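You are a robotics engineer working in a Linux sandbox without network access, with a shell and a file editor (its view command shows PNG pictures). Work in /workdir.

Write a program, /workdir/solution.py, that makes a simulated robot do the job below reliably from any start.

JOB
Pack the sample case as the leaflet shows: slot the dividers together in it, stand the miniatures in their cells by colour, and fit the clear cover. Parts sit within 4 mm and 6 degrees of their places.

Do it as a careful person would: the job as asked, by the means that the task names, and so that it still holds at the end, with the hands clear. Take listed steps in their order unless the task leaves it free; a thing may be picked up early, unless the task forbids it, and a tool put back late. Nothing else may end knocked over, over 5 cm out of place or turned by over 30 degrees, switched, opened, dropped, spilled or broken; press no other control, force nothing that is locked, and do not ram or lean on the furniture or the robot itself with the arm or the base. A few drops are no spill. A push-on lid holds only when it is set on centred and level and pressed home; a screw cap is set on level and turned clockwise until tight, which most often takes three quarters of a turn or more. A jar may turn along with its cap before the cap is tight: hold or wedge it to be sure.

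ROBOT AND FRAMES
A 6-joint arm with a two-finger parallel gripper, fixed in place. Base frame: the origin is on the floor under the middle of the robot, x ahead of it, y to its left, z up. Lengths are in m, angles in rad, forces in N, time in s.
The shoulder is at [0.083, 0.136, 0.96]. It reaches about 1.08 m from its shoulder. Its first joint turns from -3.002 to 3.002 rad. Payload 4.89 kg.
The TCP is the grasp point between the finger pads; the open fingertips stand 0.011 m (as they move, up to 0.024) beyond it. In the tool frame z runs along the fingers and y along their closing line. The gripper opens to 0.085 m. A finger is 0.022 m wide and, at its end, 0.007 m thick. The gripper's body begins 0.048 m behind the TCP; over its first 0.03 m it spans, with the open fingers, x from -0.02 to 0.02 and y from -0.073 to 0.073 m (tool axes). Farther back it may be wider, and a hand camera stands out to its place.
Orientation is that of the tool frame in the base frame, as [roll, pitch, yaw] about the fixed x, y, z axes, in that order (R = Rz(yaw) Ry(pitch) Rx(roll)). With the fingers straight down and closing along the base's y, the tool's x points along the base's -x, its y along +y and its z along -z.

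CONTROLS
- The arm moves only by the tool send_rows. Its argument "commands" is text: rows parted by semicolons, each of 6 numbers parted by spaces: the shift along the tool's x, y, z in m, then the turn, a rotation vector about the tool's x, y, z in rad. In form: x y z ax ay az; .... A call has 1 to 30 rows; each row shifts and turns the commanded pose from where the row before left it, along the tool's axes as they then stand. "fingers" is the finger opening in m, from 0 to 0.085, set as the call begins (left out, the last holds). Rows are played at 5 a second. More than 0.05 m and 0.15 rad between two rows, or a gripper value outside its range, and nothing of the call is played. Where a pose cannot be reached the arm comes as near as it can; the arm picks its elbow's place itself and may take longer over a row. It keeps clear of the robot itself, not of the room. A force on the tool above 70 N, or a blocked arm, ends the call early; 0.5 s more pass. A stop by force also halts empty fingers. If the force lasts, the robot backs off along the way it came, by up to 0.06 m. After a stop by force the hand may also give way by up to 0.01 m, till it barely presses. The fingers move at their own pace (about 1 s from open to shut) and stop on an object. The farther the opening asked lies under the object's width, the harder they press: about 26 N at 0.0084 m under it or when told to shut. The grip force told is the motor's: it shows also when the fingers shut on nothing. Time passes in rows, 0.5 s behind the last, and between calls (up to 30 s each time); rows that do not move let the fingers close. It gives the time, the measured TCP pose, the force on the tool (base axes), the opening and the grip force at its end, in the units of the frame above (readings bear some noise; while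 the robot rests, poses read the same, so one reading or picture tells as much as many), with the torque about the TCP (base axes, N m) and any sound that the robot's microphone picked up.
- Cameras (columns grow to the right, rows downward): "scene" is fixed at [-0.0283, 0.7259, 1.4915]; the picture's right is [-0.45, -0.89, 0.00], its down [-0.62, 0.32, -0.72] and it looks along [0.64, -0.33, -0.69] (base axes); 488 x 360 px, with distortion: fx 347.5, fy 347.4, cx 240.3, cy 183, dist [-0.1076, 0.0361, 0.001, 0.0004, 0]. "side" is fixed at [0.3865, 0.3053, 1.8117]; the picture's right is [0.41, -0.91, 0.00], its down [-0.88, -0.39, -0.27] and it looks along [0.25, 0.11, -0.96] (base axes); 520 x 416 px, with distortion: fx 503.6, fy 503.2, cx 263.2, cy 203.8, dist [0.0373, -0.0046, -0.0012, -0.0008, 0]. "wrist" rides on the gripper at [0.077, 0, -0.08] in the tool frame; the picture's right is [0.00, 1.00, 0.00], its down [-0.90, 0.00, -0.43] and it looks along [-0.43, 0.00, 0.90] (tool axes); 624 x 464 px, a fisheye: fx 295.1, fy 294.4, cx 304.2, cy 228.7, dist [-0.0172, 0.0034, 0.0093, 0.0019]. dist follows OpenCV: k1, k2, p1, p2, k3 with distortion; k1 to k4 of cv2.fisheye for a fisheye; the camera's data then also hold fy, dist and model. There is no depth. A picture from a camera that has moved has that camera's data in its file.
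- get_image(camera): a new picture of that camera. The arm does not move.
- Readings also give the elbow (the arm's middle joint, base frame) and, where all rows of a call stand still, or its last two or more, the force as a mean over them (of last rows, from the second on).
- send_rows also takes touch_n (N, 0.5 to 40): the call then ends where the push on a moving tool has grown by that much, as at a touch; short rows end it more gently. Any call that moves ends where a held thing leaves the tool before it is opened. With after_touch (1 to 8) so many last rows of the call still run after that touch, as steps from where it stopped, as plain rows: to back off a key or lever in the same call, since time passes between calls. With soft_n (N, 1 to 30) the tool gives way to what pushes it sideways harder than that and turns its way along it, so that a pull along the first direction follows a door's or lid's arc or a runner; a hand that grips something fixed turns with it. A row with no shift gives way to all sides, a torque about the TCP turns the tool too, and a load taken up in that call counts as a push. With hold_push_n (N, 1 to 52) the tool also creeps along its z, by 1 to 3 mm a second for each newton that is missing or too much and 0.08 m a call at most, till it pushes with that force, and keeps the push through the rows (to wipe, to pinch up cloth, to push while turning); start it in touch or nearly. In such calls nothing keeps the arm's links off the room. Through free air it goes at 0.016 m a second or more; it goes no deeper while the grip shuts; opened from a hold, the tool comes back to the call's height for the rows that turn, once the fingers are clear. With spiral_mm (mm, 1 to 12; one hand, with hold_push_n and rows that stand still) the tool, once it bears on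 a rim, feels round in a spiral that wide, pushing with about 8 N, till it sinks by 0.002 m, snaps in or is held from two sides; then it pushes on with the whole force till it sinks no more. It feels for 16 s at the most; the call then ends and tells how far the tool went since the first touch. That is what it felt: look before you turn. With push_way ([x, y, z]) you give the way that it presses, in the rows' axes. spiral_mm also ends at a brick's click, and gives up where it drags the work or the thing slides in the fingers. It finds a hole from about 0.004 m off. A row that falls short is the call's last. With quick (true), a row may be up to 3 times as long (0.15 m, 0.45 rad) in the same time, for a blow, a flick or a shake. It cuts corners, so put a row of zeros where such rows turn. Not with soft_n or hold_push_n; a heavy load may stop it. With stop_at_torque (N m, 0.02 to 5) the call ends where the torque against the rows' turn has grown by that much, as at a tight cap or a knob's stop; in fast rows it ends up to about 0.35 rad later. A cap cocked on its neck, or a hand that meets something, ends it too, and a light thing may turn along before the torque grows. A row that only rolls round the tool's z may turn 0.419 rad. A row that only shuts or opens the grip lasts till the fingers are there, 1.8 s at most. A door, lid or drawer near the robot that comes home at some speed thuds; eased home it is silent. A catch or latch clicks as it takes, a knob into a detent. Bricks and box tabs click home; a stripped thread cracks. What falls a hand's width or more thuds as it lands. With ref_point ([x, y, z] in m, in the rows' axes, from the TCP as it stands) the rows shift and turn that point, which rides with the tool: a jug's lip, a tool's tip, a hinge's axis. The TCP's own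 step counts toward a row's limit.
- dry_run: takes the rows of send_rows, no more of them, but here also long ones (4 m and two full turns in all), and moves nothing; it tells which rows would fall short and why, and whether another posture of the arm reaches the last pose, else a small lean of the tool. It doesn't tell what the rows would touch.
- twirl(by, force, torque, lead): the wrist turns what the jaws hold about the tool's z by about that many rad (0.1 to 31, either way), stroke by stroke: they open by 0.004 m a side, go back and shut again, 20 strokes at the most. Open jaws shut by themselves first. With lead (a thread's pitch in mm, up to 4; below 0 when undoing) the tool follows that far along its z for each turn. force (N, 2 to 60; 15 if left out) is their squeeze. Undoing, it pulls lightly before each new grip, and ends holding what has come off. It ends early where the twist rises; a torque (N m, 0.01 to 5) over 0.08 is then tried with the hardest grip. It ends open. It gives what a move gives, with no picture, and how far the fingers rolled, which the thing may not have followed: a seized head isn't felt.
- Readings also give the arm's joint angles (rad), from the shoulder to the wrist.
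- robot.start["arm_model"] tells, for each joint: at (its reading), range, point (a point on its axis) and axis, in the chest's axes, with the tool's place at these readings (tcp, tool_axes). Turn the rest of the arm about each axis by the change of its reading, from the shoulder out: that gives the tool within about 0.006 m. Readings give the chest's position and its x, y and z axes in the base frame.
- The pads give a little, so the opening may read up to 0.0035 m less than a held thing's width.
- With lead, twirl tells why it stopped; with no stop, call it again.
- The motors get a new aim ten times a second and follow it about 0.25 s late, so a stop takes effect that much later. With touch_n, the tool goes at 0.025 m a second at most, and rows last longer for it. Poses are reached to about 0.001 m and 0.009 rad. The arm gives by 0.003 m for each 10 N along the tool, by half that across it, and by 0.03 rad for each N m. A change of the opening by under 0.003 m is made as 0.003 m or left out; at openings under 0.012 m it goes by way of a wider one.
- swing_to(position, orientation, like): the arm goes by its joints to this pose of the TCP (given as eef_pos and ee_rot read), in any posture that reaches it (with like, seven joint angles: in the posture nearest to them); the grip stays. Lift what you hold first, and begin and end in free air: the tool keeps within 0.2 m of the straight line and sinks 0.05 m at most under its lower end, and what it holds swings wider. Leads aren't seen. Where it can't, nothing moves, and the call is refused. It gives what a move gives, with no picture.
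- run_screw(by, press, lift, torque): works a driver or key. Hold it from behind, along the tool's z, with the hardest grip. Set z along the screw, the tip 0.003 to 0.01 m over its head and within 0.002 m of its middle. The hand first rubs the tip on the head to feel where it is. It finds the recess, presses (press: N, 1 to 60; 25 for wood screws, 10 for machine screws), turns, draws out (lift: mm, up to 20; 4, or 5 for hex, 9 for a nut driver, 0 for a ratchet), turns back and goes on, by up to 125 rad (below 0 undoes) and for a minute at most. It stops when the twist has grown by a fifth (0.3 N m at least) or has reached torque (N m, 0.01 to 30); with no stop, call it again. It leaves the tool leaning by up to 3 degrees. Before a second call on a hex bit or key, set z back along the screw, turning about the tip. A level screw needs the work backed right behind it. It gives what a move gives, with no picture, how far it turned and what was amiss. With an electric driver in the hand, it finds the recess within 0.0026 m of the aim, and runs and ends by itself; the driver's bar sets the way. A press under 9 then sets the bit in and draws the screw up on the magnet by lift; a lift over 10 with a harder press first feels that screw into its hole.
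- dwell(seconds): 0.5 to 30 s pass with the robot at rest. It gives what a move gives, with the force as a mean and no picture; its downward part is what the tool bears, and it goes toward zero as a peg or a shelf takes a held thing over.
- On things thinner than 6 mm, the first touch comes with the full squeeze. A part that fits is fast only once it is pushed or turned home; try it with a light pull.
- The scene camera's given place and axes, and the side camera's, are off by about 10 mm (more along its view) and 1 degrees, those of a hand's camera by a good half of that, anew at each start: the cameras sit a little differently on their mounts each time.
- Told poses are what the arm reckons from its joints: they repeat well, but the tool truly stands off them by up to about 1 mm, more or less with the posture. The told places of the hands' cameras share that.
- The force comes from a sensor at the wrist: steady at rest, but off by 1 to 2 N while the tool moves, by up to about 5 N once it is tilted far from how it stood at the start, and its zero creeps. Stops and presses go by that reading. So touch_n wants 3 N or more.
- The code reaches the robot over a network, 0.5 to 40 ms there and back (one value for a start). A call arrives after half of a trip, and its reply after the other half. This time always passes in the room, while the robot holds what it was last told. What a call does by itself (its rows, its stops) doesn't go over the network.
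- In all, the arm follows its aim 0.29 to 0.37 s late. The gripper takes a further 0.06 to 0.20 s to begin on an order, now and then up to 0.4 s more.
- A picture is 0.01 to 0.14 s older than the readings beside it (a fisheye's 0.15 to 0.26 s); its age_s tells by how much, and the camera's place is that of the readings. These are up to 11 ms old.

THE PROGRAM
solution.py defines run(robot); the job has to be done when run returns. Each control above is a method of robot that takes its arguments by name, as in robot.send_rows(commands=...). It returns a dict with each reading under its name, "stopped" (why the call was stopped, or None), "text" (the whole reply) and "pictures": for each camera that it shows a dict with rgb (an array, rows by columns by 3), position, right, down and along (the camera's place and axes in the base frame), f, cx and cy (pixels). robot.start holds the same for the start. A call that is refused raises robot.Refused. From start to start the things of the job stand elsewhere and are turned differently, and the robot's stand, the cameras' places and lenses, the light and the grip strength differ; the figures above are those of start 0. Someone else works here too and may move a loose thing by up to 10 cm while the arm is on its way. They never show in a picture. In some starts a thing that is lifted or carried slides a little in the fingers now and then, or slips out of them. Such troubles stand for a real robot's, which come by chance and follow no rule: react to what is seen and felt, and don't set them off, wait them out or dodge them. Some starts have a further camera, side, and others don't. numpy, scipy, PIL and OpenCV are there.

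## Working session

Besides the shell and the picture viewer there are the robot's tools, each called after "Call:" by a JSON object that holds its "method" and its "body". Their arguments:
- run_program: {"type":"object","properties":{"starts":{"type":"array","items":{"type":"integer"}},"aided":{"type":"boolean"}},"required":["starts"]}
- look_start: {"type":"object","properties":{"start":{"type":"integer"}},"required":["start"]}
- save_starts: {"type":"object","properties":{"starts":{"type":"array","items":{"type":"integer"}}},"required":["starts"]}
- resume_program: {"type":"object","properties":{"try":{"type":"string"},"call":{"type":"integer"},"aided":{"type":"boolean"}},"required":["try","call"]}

Start 0 reads:
clock: 0.0
eef_pos: [0.6129, 0.0418, 1.0402]
ee_rot: [-3.14, 0.0, -3.14]
ft_force: [0.0, 0.0, 0.0]
ft_torque: [0.0, 0.0, 0.0]
gripper_width: 0.0852
finger_force: 0.0
joint angles: [-0.169, 0.138, 0.0, 1.688, 1.826, 1.573, -0.169]
elbow: [0.1189, -0.003, 1.3809]
chest position: [-0.0001, 0.0, 0.9601]
chest axes: [[1.0, 0.0004, 0.0], [-0.0004, 1.0, 0.0], [0.0, 0.0, 1.0]]
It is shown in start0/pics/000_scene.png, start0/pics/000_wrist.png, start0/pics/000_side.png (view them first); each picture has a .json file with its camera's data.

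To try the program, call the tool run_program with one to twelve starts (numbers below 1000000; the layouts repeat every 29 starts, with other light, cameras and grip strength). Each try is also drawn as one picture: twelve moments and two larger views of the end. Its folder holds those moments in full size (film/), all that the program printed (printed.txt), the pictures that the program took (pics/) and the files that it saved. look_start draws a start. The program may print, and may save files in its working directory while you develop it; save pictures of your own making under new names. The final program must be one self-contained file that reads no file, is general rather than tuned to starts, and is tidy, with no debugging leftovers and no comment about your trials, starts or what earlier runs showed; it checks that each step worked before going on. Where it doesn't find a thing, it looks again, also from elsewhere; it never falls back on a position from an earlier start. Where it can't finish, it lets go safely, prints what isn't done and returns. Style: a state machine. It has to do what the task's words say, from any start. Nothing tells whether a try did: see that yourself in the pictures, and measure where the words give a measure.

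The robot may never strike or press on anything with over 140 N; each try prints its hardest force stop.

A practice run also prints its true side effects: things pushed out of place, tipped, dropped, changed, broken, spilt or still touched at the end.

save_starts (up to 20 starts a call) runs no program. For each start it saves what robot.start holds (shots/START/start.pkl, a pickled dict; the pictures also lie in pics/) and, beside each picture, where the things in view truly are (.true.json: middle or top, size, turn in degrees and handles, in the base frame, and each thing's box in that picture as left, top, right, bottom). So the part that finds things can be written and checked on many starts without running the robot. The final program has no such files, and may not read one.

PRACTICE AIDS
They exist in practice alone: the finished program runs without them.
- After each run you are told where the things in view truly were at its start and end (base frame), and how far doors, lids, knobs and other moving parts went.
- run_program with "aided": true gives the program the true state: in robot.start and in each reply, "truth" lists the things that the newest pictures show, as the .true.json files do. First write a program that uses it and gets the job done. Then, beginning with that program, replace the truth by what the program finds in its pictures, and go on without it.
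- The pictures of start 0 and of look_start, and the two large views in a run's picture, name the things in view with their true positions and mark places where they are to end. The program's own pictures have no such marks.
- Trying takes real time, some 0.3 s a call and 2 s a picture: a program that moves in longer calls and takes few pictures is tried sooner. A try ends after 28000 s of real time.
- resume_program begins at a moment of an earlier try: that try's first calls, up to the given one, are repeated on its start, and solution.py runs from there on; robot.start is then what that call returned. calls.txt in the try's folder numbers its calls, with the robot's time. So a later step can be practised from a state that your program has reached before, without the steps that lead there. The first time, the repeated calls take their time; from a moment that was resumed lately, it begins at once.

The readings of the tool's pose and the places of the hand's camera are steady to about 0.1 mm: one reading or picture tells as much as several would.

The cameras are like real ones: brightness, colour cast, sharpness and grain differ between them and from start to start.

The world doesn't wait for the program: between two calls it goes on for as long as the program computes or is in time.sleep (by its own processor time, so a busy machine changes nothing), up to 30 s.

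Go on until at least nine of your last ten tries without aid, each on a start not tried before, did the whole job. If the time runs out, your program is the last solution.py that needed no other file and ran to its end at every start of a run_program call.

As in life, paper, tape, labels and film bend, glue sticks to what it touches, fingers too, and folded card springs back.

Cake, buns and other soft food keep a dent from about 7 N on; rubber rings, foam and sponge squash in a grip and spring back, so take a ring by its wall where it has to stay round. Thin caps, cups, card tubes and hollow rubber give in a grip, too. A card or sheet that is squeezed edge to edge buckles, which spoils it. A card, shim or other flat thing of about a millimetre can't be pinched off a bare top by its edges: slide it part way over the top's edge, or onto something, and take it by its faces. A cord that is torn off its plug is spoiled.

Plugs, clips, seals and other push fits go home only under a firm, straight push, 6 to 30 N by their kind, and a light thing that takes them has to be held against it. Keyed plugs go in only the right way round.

```bash
cd /workdir; ls -laR . | head -50; nproc; free -g; python3 -V; python3 -c "import cv2, numpy, scipy; print(cv2.__version__, numpy.__version__, scipy.__version__)"; for f in start0/pics/*.json; do echo $f; cat $f; echo; done
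```

```text
.:
total 16
drwxr-xr-x  4 agent agent 4096 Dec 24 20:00 .
drwxr-xr-x 22 root  root  4096 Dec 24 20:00 ..
drwxr-xr-x  2 agent agent 4096 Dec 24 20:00 pics
drwxr-xr-x  3 agent agent 4096 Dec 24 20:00 start0

./pics:
total 8
drwxr-xr-x 2 agent agent 4096 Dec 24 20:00 .
drwxr-xr-x 4 agent agent 4096 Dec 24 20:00 ..

./start0:
total 12
drwxr-xr-x 3 agent agent 4096 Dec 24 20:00 .
drwxr-xr-x 4 agent agent 4096 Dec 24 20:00 ..
drwxr-xr-x 2 agent agent 4096 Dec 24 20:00 pics

./start0/pics:
total 1064
drwxr-xr-x 2 agent agent   4096 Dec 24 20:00 .
drwxr-xr-x 3 agent agent   4096 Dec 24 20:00 ..
-rw-r--r-- 1 agent agent    277 Jan  1  1970 000_scene.json
-rw-r--r-- 1 agent agent 268045 Jan  1  1970 000_scene.png
-rw-r--r-- 1 agent agent    275 Jan  1  1970 000_side.json
-rw-r--r-- 1 agent agent 364413 Jan  1  1970 000_side.png
-rw-r--r-- 1 agent agent    271 Jan  1  1970 000_wrist.json
-rw-r--r-- 1 agent agent 432392 Jan  1  1970 000_wrist.png
2
               total        used        free      shared  buff/cache   available
Mem:               3           0           3           0           0           3
Swap:              0           0           0
Python 3.13.15
4.12.0 2.3.5 1.16.1
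start0/pics/000_scene.json
{"position": [-0.0283, 0.7259, 1.4915], "right": [-0.4543, -0.8909, 0.0], "down": [-0.6185, 0.3154, -0.7197], "along": [0.6412, -0.3269, -0.6943], "f": 347.5, "cx": 240.3, "cy": 183.0, "fy": 347.4, "dist": [-0.1076, 0.0361, 0.001, 0.0004, 0], "model": "radial", "age_s": 0.108}
start0/pics/000_side.json
{"position": [0.3865, 0.3053, 1.8117], "right": [0.4099, -0.9121, 0.0], "down": [-0.878, -0.3946, -0.271], "along": [0.2472, 0.1111, -0.9626], "f": 503.6, "cx": 263.2, "cy": 203.8, "fy": 503.2, "dist": [0.0373, -0.0046, -0.0012, -0.0008, 0], "model": "radial", "age_s": 0.08}
start0/pics/000_wrist.json
{"position": [0.5363, 0.0414, 1.1205], "right": [-0.0021, 1.0, 0.0002], "down": [0.9027, 0.0019, 0.4302], "along": [0.4302, 0.0011, -0.9027], "f": 295.1, "cx": 304.2, "cy": 228.7, "fy": 294.4, "dist": [-0.0172, 0.0034, 0.0093, 0.0019], "model": "fisheye", "age_s": 0.159}
```

View /workdir/start0/pics/000_scene.png

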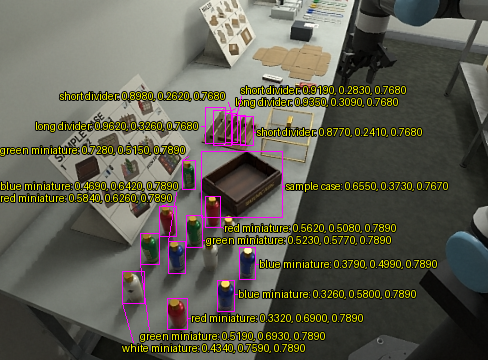

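View /workdir/start0/pics/000_wrist.png

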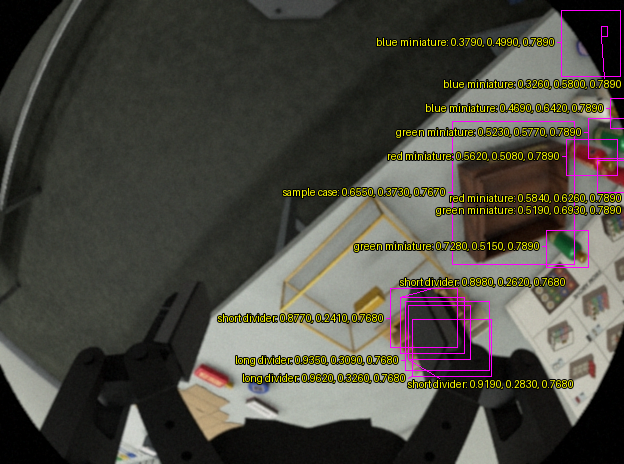

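View /workdir/start0/pics/000_side.png

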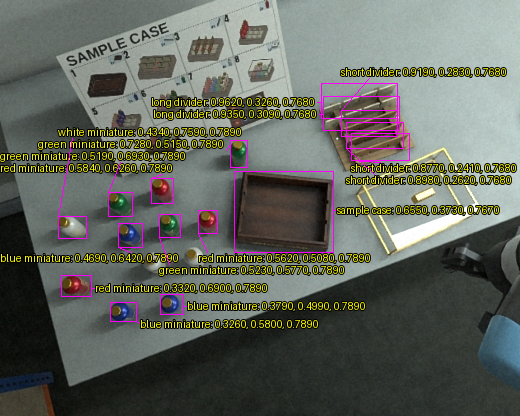

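Call:
{"method": "save_starts", "body": {"starts": [0,1,2,3,4,5,6,7,8,9,10,11,12,13,14,15,16,17,18,19]}}

```text
shots/0: start.pkl, pics/000_scene.true.json, pics/000_wrist.true.json, pics/000_side.true.json
shots/1: start.pkl, pics/000_scene.true.json, pics/000_wrist.true.json, pics/000_side.true.json
shots/2: start.pkl, pics/000_scene.true.json, pics/000_wrist.true.json, pics/000_side.true.json
shots/3: start.pkl, pics/000_scene.true.json, pics/000_wrist.true.json, pics/000_side.true.json
shots/4: start.pkl, pics/000_scene.true.json, pics/000_wrist.true.json, pics/000_side.true.json
shots/5: start.pkl, pics/000_scene.true.json, pics/000_wrist.true.json, pics/000_side.true.json
shots/6: start.pkl, pics/000_scene.true.json, pics/000_wrist.true.json, pics/000_side.true.json
shots/7: start.pkl, pics/000_scene.true.json, pics/000_wrist.true.json, pics/000_side.true.json
shots/8: start.pkl, pics/000_scene.true.json, pics/000_wrist.true.json, pics/000_side.true.json
shots/9: start.pkl, pics/000_scene.true.json, pics/000_wrist.true.json, pics/000_side.true.json
shots/10: start.pkl, pics/000_scene.true.json, pics/000_wrist.true.json, pics/000_side.true.json
shots/11: start.pkl, pics/000_scene.true.json, pics/000_wrist.true.json, pics/000_side.true.json
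shots/12: start.pkl, pics/000_scene.true.json, pics/000_wrist.true.json, pics/000_side.true.json
shots/13: start.pkl, pics/000_scene.true.json, pics/000_wrist.true.json, pics/000_side.true.json
shots/14: start.pkl, pics/000_scene.true.json, pics/000_wrist.true.json, pics/000_side.true.json
shots/15: start.pkl, pics/000_scene.true.json, pics/000_wrist.true.json, pics/000_side.true.json
shots/16: start.pkl, pics/000_scene.true.json, pics/000_wrist.true.json, pics/000_side.true.json
shots/17: start.pkl, pics/000_scene.true.json, pics/000_wrist.true.json, pics/000_side.true.json
shots/18: start.pkl, pics/000_scene.true.json, pics/000_wrist.true.json, pics/000_side.true.json
shots/19: start.pkl, pics/000_scene.true.json, pics/000_wrist.true.json, pics/000_side.true.json
```

Call:
{"method": "look_start", "body": {"start": 1}}

```text
clock: 0.0
eef_pos: [0.5515, 0.3184, 1.0262]
ee_rot: [-3.141, 0.002, -3.14]
ft_force: [0.0, 0.0, 0.0]
ft_torque: [0.0, 0.0, 0.0]
gripper_width: 0.0851
finger_force: 0.1
joint angles: [0.344, 0.22, 0.0, 1.627, 1.848, 1.571, 0.344]
elbow: [0.145, 0.0379, 1.375]
chest position: [0.0001, 0.0, 0.96]
chest axes: [[1.0, 0.0, 0.0], [0.0, 1.0, 0.0], [0.0, 0.0, 1.0]]
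pictures: runs/002_start1/pics/000_scene.png, runs/002_start1/pics/000_wrist.png, runs/002_start1/pics/000_side.png
```

Call:
{"method": "save_starts", "body": {"starts": [20,21,22,23,24,25,26,27,28,29,30,31,32,33,34,35,36,37,38,39]}}

```text
shots/20: start.pkl, pics/000_scene.true.json, pics/000_wrist.true.json, pics/000_side.true.json
shots/21: start.pkl, pics/000_scene.true.json, pics/000_wrist.true.json, pics/000_side.true.json
shots/22: start.pkl, pics/000_scene.true.json, pics/000_wrist.true.json, pics/000_side.true.json
shots/23: start.pkl, pics/000_scene.true.json, pics/000_wrist.true.json, pics/000_side.true.json
shots/24: start.pkl, pics/000_scene.true.json, pics/000_wrist.true.json, pics/000_side.true.json
shots/25: start.pkl, pics/000_scene.true.json, pics/000_wrist.true.json, pics/000_side.true.json
shots/26: start.pkl, pics/000_scene.true.json, pics/000_wrist.true.json, pics/000_side.true.json
shots/27: start.pkl, pics/000_scene.true.json, pics/000_wrist.true.json, pics/000_side.true.json
shots/28: start.pkl, pics/000_scene.true.json, pics/000_wrist.true.json, pics/000_side.true.json
shots/29: start.pkl, pics/000_scene.true.json, pics/000_wrist.true.json, pics/000_side.true.json
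shots/30: start.pkl, pics/000_scene.true.json, pics/000_wrist.true.json, pics/000_side.true.json
shots/31: start.pkl, pics/000_scene.true.json, pics/000_wrist.true.json, pics/000_side.true.json
shots/32: start.pkl, pics/000_scene.true.json, pics/000_wrist.true.json, pics/000_side.true.json
shots/33: start.pkl, pics/000_scene.true.json, pics/000_wrist.true.json, pics/000_side.true.json
shots/34: start.pkl, pics/000_scene.true.json, pics/000_wrist.true.json, pics/000_side.true.json
shots/35: start.pkl, pics/000_scene.true.json, pics/000_wrist.true.json, pics/000_side.true.json
shots/36: start.pkl, pics/000_scene.true.json, pics/000_wrist.true.json, pics/000_side.true.json
shots/37: start.pkl, pics/000_scene.true.json, pics/000_wrist.true.json, pics/000_side.true.json
shots/38: start.pkl, pics/000_scene.true.json, pics/000_wrist.true.json, pics/000_side.true.json
shots/39: start.pkl, pics/000_scene.true.json, pics/000_wrist.true.json, pics/000_side.true.json
```

```bash
cd /workdir; ls -R shots/0 runs; for f in shots/0/pics/*.true.json; do echo $f; cat $f; echo; done; python3 -c "
import pickle
s=pickle.load(open('shots/0/start.pkl','rb'))
for k,v in s.items():
    if k=='pictures':
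        for c,p in v.items(): print(c,{a:(b if a!='rgb' else b.shape) for a,b in p.items()})
    else: print(k,v)
"
```

```text
runs:
002_start1

runs/002_start1:
pics

runs/002_start1/pics:
000_scene.json
000_scene.png
000_side.json
000_side.png
000_wrist.json
000_wrist.png

shots/0:
pics
start.pkl

shots/0/pics:
000_scene.json
000_scene.png
000_scene.true.json
000_side.json
000_side.png
000_side.true.json
000_wrist.json
000_wrist.png
000_wrist.true.json
shots/0/pics/000_scene.true.json
{"time_s": 0.0, "things": [{"name": "sample case", "centre": [0.655, 0.373, 0.767], "size": [0.195, 0.151, 0.054], "yaw": 109.0, "tilt": 0, "foot_top_z": [0.74, 0.794], "box": [201, 151, 282, 217]}, {"name": "long divider", "centre": [0.935, 0.309, 0.768], "size": [0.179, 0.003, 0.044], "yaw": -45.0, "tilt": 0, "foot_top_z": [0.746, 0.79], "box": [213, 110, 231, 145]}, {"name": "long divider", "centre": [0.962, 0.326, 0.768], "size": [0.179, 0.003, 0.044], "yaw": -45.0, "tilt": 0, "foot_top_z": [0.746, 0.79], "box": [205, 107, 225, 143]}, {"name": "short divider", "centre": [0.877, 0.241, 0.768], "size": [0.127, 0.003, 0.044], "yaw": -45.0, "tilt": 0, "foot_top_z": [0.746, 0.79], "box": [240, 116, 253, 145]}, {"name": "short divider", "centre": [0.898, 0.262, 0.768], "size": [0.127, 0.003, 0.044], "yaw": -45.0, "tilt": 0, "foot_top_z": [0.746, 0.79], "box": [232, 115, 245, 144]}, {"name": "short divider", "centre": [0.919, 0.283, 0.768], "size": [0.127, 0.003, 0.044], "yaw": -45.0, "tilt": 0, "foot_top_z": [0.746, 0.79], "box": [225, 113, 237, 142]}, {"name": "red miniature", "centre": [0.584, 0.626, 0.789], "size": [0.037, 0.037, 0.098], "yaw": 144.0, "tilt": 0, "foot_top_z": [0.74, 0.838], "box": [159, 206, 176, 236]}, {"name": "red miniature", "centre": [0.332, 0.69, 0.789], "size":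 [0.037, 0.037, 0.098], "yaw": 51.0, "tilt": 0, "foot_top_z": [0.74, 0.838], "box": [167, 298, 187, 329]}, {"name": "red miniature", "centre": [0.562, 0.508, 0.789], "size": [0.037, 0.037, 0.098], "yaw": 58.0, "tilt": 0, "foot_top_z": [0.74, 0.838], "box": [205, 196, 220, 227]}, {"name": "blue miniature", "centre": [0.326, 0.58, 0.789], "size": [0.037, 0.037, 0.098], "yaw": -39.0, "tilt": 0, "foot_top_z": [0.74, 0.838], "box": [217, 280, 234, 311]}, {"name": "blue miniature", "centre": [0.379, 0.499, 0.789], "size": [0.037, 0.037, 0.098], "yaw": -74.0, "tilt": 0, "foot_top_z": [0.74, 0.838], "box": [239, 247, 255, 279]}, {"name": "blue miniature", "centre": [0.469, 0.642, 0.789], "size": [0.037, 0.037, 0.098], "yaw": -63.0, "tilt": 0, "foot_top_z": [0.74, 0.838], "box": [168, 241, 185, 273]}, {"name": "green miniature", "centre": [0.519, 0.693, 0.789], "size": [0.037, 0.037, 0.098], "yaw": -127.0, "tilt": 0, "foot_top_z": [0.74, 0.838], "box": [140, 233, 159, 264]}, {"name": "green miniature", "centre": [0.728, 0.515, 0.789], "size": [0.037, 0.037, 0.098], "yaw": -108.0, "tilt": 0, "foot_top_z": [0.74, 0.838], "box": [182, 160, 195, 189]}, {"name": "green miniature", "centre": [0.523, 0.577, 0.789], "size": [0.037, 0.037, 0.098], "yaw": -57.0, "tilt": 0, "foot_top_z": [0.74, 0.838], "box": [186, 215, 202, 247]}, {"name": "white miniature", "centre": [0.434, 0.759, 0.789], "size": [0.037, 0.037, 0.098], "yaw": -20.0, "tilt": 0, "foot_top_z": [0.74, 0.838], "box": [122, 271, 144, 303]}]}
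shots/0/pics/000_side.true.json
{"time_s": 0.0, "things": [{"name": "sample case", "centre": [0.655, 0.373, 0.767], "size": [0.195, 0.151, 0.054], "yaw": 109.0, "tilt": 0, "foot_top_z": [0.74, 0.794], "box": [234, 171, 333, 252]}, {"name": "long divider", "centre": [0.935, 0.309, 0.768], "size": [0.179, 0.003, 0.044], "yaw": -45.0, "tilt": 0, "foot_top_z": [0.746, 0.79], "box": [323, 96, 399, 130]}, {"name": "long divider", "centre": [0.962, 0.326, 0.768], "size": [0.179, 0.003, 0.044], "yaw": -45.0, "tilt": 0, "foot_top_z": [0.746, 0.79], "box": [321, 83, 397, 118]}, {"name": "short divider", "centre": [0.877, 0.241, 0.768], "size": [0.127, 0.003, 0.044], "yaw": -45.0, "tilt": 0, "foot_top_z": [0.746, 0.79], "box": [351, 133, 409, 160]}, {"name": "short divider", "centre": [0.898, 0.262, 0.768], "size": [0.127, 0.003, 0.044], "yaw": -45.0, "tilt": 0, "foot_top_z": [0.746, 0.79], "box": [346, 122, 403, 148]}, {"name": "short divider", "centre": [0.919, 0.283, 0.768], "size": [0.127, 0.003, 0.044], "yaw": -45.0, "tilt": 0, "foot_top_z": [0.746, 0.79], "box": [341, 110, 397, 136]}, {"name": "red miniature", "centre": [0.584, 0.626, 0.789], "size": [0.037, 0.037, 0.098], "yaw": 144.0, "tilt": 0, "foot_top_z": [0.74, 0.838], "box": [151, 178, 173, 203]}, {"name": "red miniature", "centre": [0.332, 0.69, 0.789], "size": [0.037, 0.037, 0.098], "yaw": 51.0, "tilt": 0, "foot_top_z": [0.74, 0.838], "box": [61, 275, 91, 296]}, {"name": "red miniature", "centre": [0.562, 0.508, 0.789], "size": [0.037, 0.037, 0.098], "yaw": 58.0, "tilt": 0, "foot_top_z": [0.74, 0.838], "box": [198, 210, 217, 233]}, {"name": "blue miniature", "centre": [0.326, 0.58, 0.789], "size": [0.037, 0.037, 0.098], "yaw": -39.0, "tilt": 0, "foot_top_z": [0.74, 0.838], "box": [110, 302, 136, 321]}, {"name": "blue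 miniature", "centre": [0.379, 0.499, 0.789], "size": [0.037, 0.037, 0.098], "yaw": -74.0, "tilt": 0, "foot_top_z": [0.74, 0.838], "box": [160, 294, 183, 314]}, {"name": "blue miniature", "centre": [0.469, 0.642, 0.789], "size": [0.037, 0.037, 0.098], "yaw": -63.0, "tilt": 0, "foot_top_z": [0.74, 0.838], "box": [118, 223, 142, 247]}, {"name": "green miniature", "centre": [0.519, 0.693, 0.789], "size": [0.037, 0.037, 0.098], "yaw": -127.0, "tilt": 0, "foot_top_z": [0.74, 0.838], "box": [108, 192, 132, 216]}, {"name": "green miniature", "centre": [0.728, 0.515, 0.789], "size": [0.037, 0.037, 0.098], "yaw": -108.0, "tilt": 0, "foot_top_z": [0.74, 0.838], "box": [230, 140, 247, 167]}, {"name": "green miniature", "centre": [0.523, 0.577, 0.789], "size": [0.037, 0.037, 0.098], "yaw": -57.0, "tilt": 0, "foot_top_z": [0.74, 0.838], "box": [159, 214, 180, 237]}, {"name": "white miniature", "centre": [0.434, 0.759, 0.789], "size": [0.037, 0.037, 0.098], "yaw": -20.0, "tilt": 0, "foot_top_z": [0.74, 0.838], "box": [58, 216, 86, 238]}]}
shots/0/pics/000_wrist.true.json
{"time_s": 0.0, "things": [{"name": "sample case", "centre": [0.655, 0.373, 0.767], "size": [0.195, 0.151, 0.054], "yaw": 109.0, "tilt": 0, "foot_top_z": [0.74, 0.794], "box": [452, 121, 574, 264]}, {"name": "long divider", "centre": [0.935, 0.309, 0.768], "size": [0.179, 0.003, 0.044], "yaw": -45.0, "tilt": 0, "foot_top_z": [0.746, 0.79], "box": [405, 301, 489, 370]}, {"name": "long divider", "centre": [0.962, 0.326, 0.768], "size": [0.179, 0.003, 0.044], "yaw": -45.0, "tilt": 0, "foot_top_z": [0.746, 0.79], "box": [412, 319, 491, 376]}, {"name": "short divider", "centre": [0.877, 0.241, 0.768], "size": [0.127, 0.003, 0.044], "yaw": -45.0, "tilt": 0, "foot_top_z": [0.746, 0.79], "box": [390, 288, 457, 347]}, {"name":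 "short divider", "centre": [0.898, 0.262, 0.768], "size": [0.127, 0.003, 0.044], "yaw": -45.0, "tilt": 0, "foot_top_z": [0.746, 0.79], "box": [400, 297, 464, 353]}, {"name": "short divider", "centre": [0.919, 0.283, 0.768], "size": [0.127, 0.003, 0.044], "yaw": -45.0, "tilt": 0, "foot_top_z": [0.746, 0.79], "box": [408, 305, 470, 359]}, {"name": "red miniature", "centre": [0.584, 0.626, 0.789], "size": [0.037, 0.037, 0.098], "yaw": 144.0, "tilt": 0, "foot_top_z": [0.74, 0.838], "box": [597, 160, 641, 192]}, {"name": "red miniature", "centre": [0.332, 0.69, 0.789], "size": [0.037, 0.037, 0.098], "yaw": 51.0, "tilt": 0, "foot_top_z": [0.74, 0.838]}, {"name": "red miniature", "centre": [0.562, 0.508, 0.789], "size": [0.037, 0.037, 0.098], "yaw": 58.0, "tilt": 0, "foot_top_z": [0.74, 0.838], "box": [566, 139, 617, 175]}, {"name": "blue miniature", "centre": [0.326, 0.58, 0.789], "size": [0.037, 0.037, 0.098], "yaw": -39.0, "tilt": 0, "foot_top_z": [0.74, 0.838], "box": [601, 26, 607, 36]}, {"name": "blue miniature", "centre": [0.379, 0.499, 0.789], "size": [0.037, 0.037, 0.098], "yaw": -74.0, "tilt": 0, "foot_top_z": [0.74, 0.838], "box": [561, 10, 620, 76]}, {"name": "blue miniature", "centre": [0.469, 0.642, 0.789], "size": [0.037, 0.037, 0.098], "yaw": -63.0, "tilt": 0, "foot_top_z": [0.74, 0.838], "box": [610, 98, 633, 128]}, {"name": "green miniature", "centre": [0.519, 0.693, 0.789], "size": [0.037, 0.037, 0.098], "yaw": -127.0, "tilt": 0, "foot_top_z": [0.74, 0.838], "box": [626, 134, 637, 155]}, {"name": "green miniature", "centre": [0.728, 0.515, 0.789], "size": [0.037, 0.037, 0.098], "yaw": -108.0, "tilt": 0, "foot_top_z": [0.74, 0.838], "box": [546, 230, 588, 267]}, {"name": "green miniature", "centre": [0.523, 0.577, 0.789], "size": [0.037, 0.037, 0.098], "yaw":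 -57.0, "tilt": 0, "foot_top_z": [0.74, 0.838], "box": [588, 118, 637, 158]}, {"name": "white miniature", "centre": [0.434, 0.759, 0.789], "size": [0.037, 0.037, 0.098], "yaw": -20.0, "tilt": 0, "foot_top_z": [0.74, 0.838]}]}
stopped None
text clock: 0.0
eef_pos: [0.6129, 0.0418, 1.0402]
ee_rot: [-3.14, 0.0, -3.14]
ft_force: [0.0, 0.0, 0.0]
ft_torque: [0.0, 0.0, 0.0]
gripper_width: 0.0852
finger_force: 0.0
joint angles: [-0.169, 0.138, 0.0, 1.688, 1.826, 1.573, -0.169]
elbow: [0.1189, -0.003, 1.3809]
chest position: [-0.0001, 0.0, 0.9601]
chest axes: [[1.0, 0.0004, 0.0], [-0.0004, 1.0, 0.0], [0.0, 0.0, 1.0]]
clock 0.0
eef_pos [0.6129, 0.0418, 1.0402]
ee_rot [-3.14, 0.0, -3.14]
ft_force [0.0, 0.0, 0.0]
ft_torque [0.0, 0.0, 0.0]
gripper_width 0.0852
finger_force 0.0
joint angles [-0.169, 0.138, 0.0, 1.688, 1.826, 1.573, -0.169]
elbow [0.1189, -0.003, 1.3809]
chest position [-0.0001, 0.0, 0.9601]
chest axes [[1.0, 0.0004, 0.0], [-0.0004, 1.0, 0.0], [0.0, 0.0, 1.0]]
scene {'position': array([-0.0283,  0.7259,  1.4915]), 'right': array([-0.4543, -0.8909,  0.    ]), 'down': array([-0.6185,  0.3154, -0.7197]), 'along': array([ 0.6412, -0.3269, -0.6943]), 'f': 347.5, 'cx': 240.3, 'cy': 183.0, 'fy': 347.4, 'dist': array([-0.1076,  0.0361,  0.001 ,  0.0004,  0.    ]), 'model': 'radial', 'age_s': 0.108, 'rgb': (360, 488, 3)}
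wrist {'position': array([0.5363, 0.0414, 1.1205]), 'right': array([-2.1e-03,  1.0e+00,  2.0e-04]), 'down': array([0.9027, 0.0019, 0.4302]), 'along': array([ 0.4302,  0.0011, -0.9027]), 'f': 295.1, 'cx': 304.2, 'cy': 228.7, 'fy': 294.4, 'dist': array([-0.0172,  0.0034,  0.0093,  0.0019]), 'model': 'fisheye', 'age_s': 0.159, 'rgb': (464, 624, 3)}
side {'position': array([0.3865, 0.3053, 1.8117]), 'right': array([ 0.4099, -0.9121,  0.    ]), 'down': array([-0.878 , -0.3946, -0.271 ]), 'along': array([ 0.2472,  0.1111, -0.9626]), 'f': 503.6, 'cx': 263.2, 'cy': 203.8, 'fy': 503.2, 'dist': array([ 0.0373, -0.0046, -0.0012, -0.0008,  0.    ]), 'model': 'radial', 'age_s': 0.08, 'rgb': (416, 520, 3)}
arm_model {'at': [-0.16877, 0.13823, 0.0, 1.68738, 1.82544, 1.57202, -0.16965], 'range': [[-2.96706, 2.96706], [-1.65806, 1.95477], [0.0, 0.0], [0.03491, 2.86234], [-1.15192, 4.76475], [-2.96706, 2.96706], [-3.05433, 3.05433]], 'point': [[0.06, 0.0, 0.0], [0.0832, 0.136, 0.0], [0.0832, 0.136, 0.0], [0.1189, -0.0029, 0.4209], [0.4928, -0.0667, 0.3222], [0.5142, 0.0585, 0.3222], [0.6127, 0.0416, 0.2222]], 'axis': [[0.0, 0.0, 1.0], [0.168, 0.9858, 0.0], [0.0, 0.0, 0.0], [0.168, 0.9858, 0.0], [-0.168, -0.9858, 0.0], [-0.9858, 0.168, 0.0001], [-0.0003, -0.0011, -1.0]], 'slides': [False, False, False, False, False, False, False], 'tcp': [0.6127, 0.0415, 0.0801], 'tool_axes': [[-1.0, -0.0008, 0.0003], [-0.0008, 1.0, -0.0011], [-0.0003, -0.0011, -1.0]]}
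```

```bash
cd /workdir; mkdir -p dev tmp; cat > dev/mont.py <<'E'
import sys,cv2,numpy as np
def mont(files,cols,scale=1.0,labels=None):
    ims=[cv2.imread(f) if isinstance(f,str) else f for f in files]
    ims=[np.zeros((10,10,3),np.uint8) if i is None else i for i in ims]
    ims=[cv2.resize(i,None,fx=scale,fy=scale,interpolation=cv2.INTER_CUBIC if scale>1 else cv2.INTER_AREA) for i in ims]
    h=max(i.shape[0] for i in ims); w=max(i.shape[1] for i in ims)
    rows=(len(ims)+cols-1)//cols
    out=np.zeros((rows*h,cols*w,3),np.uint8)
    for k,i in enumerate(ims):
        if labels: cv2.putText(i,str(labels[k]),(5,18),0,0.6,(0,255,255),2)
        out[k//cols*h:k//cols*h+i.shape[0],k%cols*w:k%cols*w+i.shape[1]]=i
    return out
if __name__=='__main__':
    cv2.imwrite(sys.argv[1],mont(sys.argv[4:],int(sys.argv[2]),float(sys.argv[3]),[f.split('/')[-3][-10:]+' '+f.split('/')[-1][:3] if f.count('/')>1 else f for f in sys.argv[4:]]))
E
python3 dev/mont.py tmp/a.png 4 1 $(for i in $(seq 0 11); do echo shots/$i/pics/000_scene.png; done)
python3 dev/mont.py tmp/b.png 4 1 $(for i in $(seq 12 28); do echo shots/$i/pics/000_scene.png; done)
python3 dev/mont.py tmp/c.png 1 3 shots/0/pics/000_side.png
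```

```text
(no output)
```

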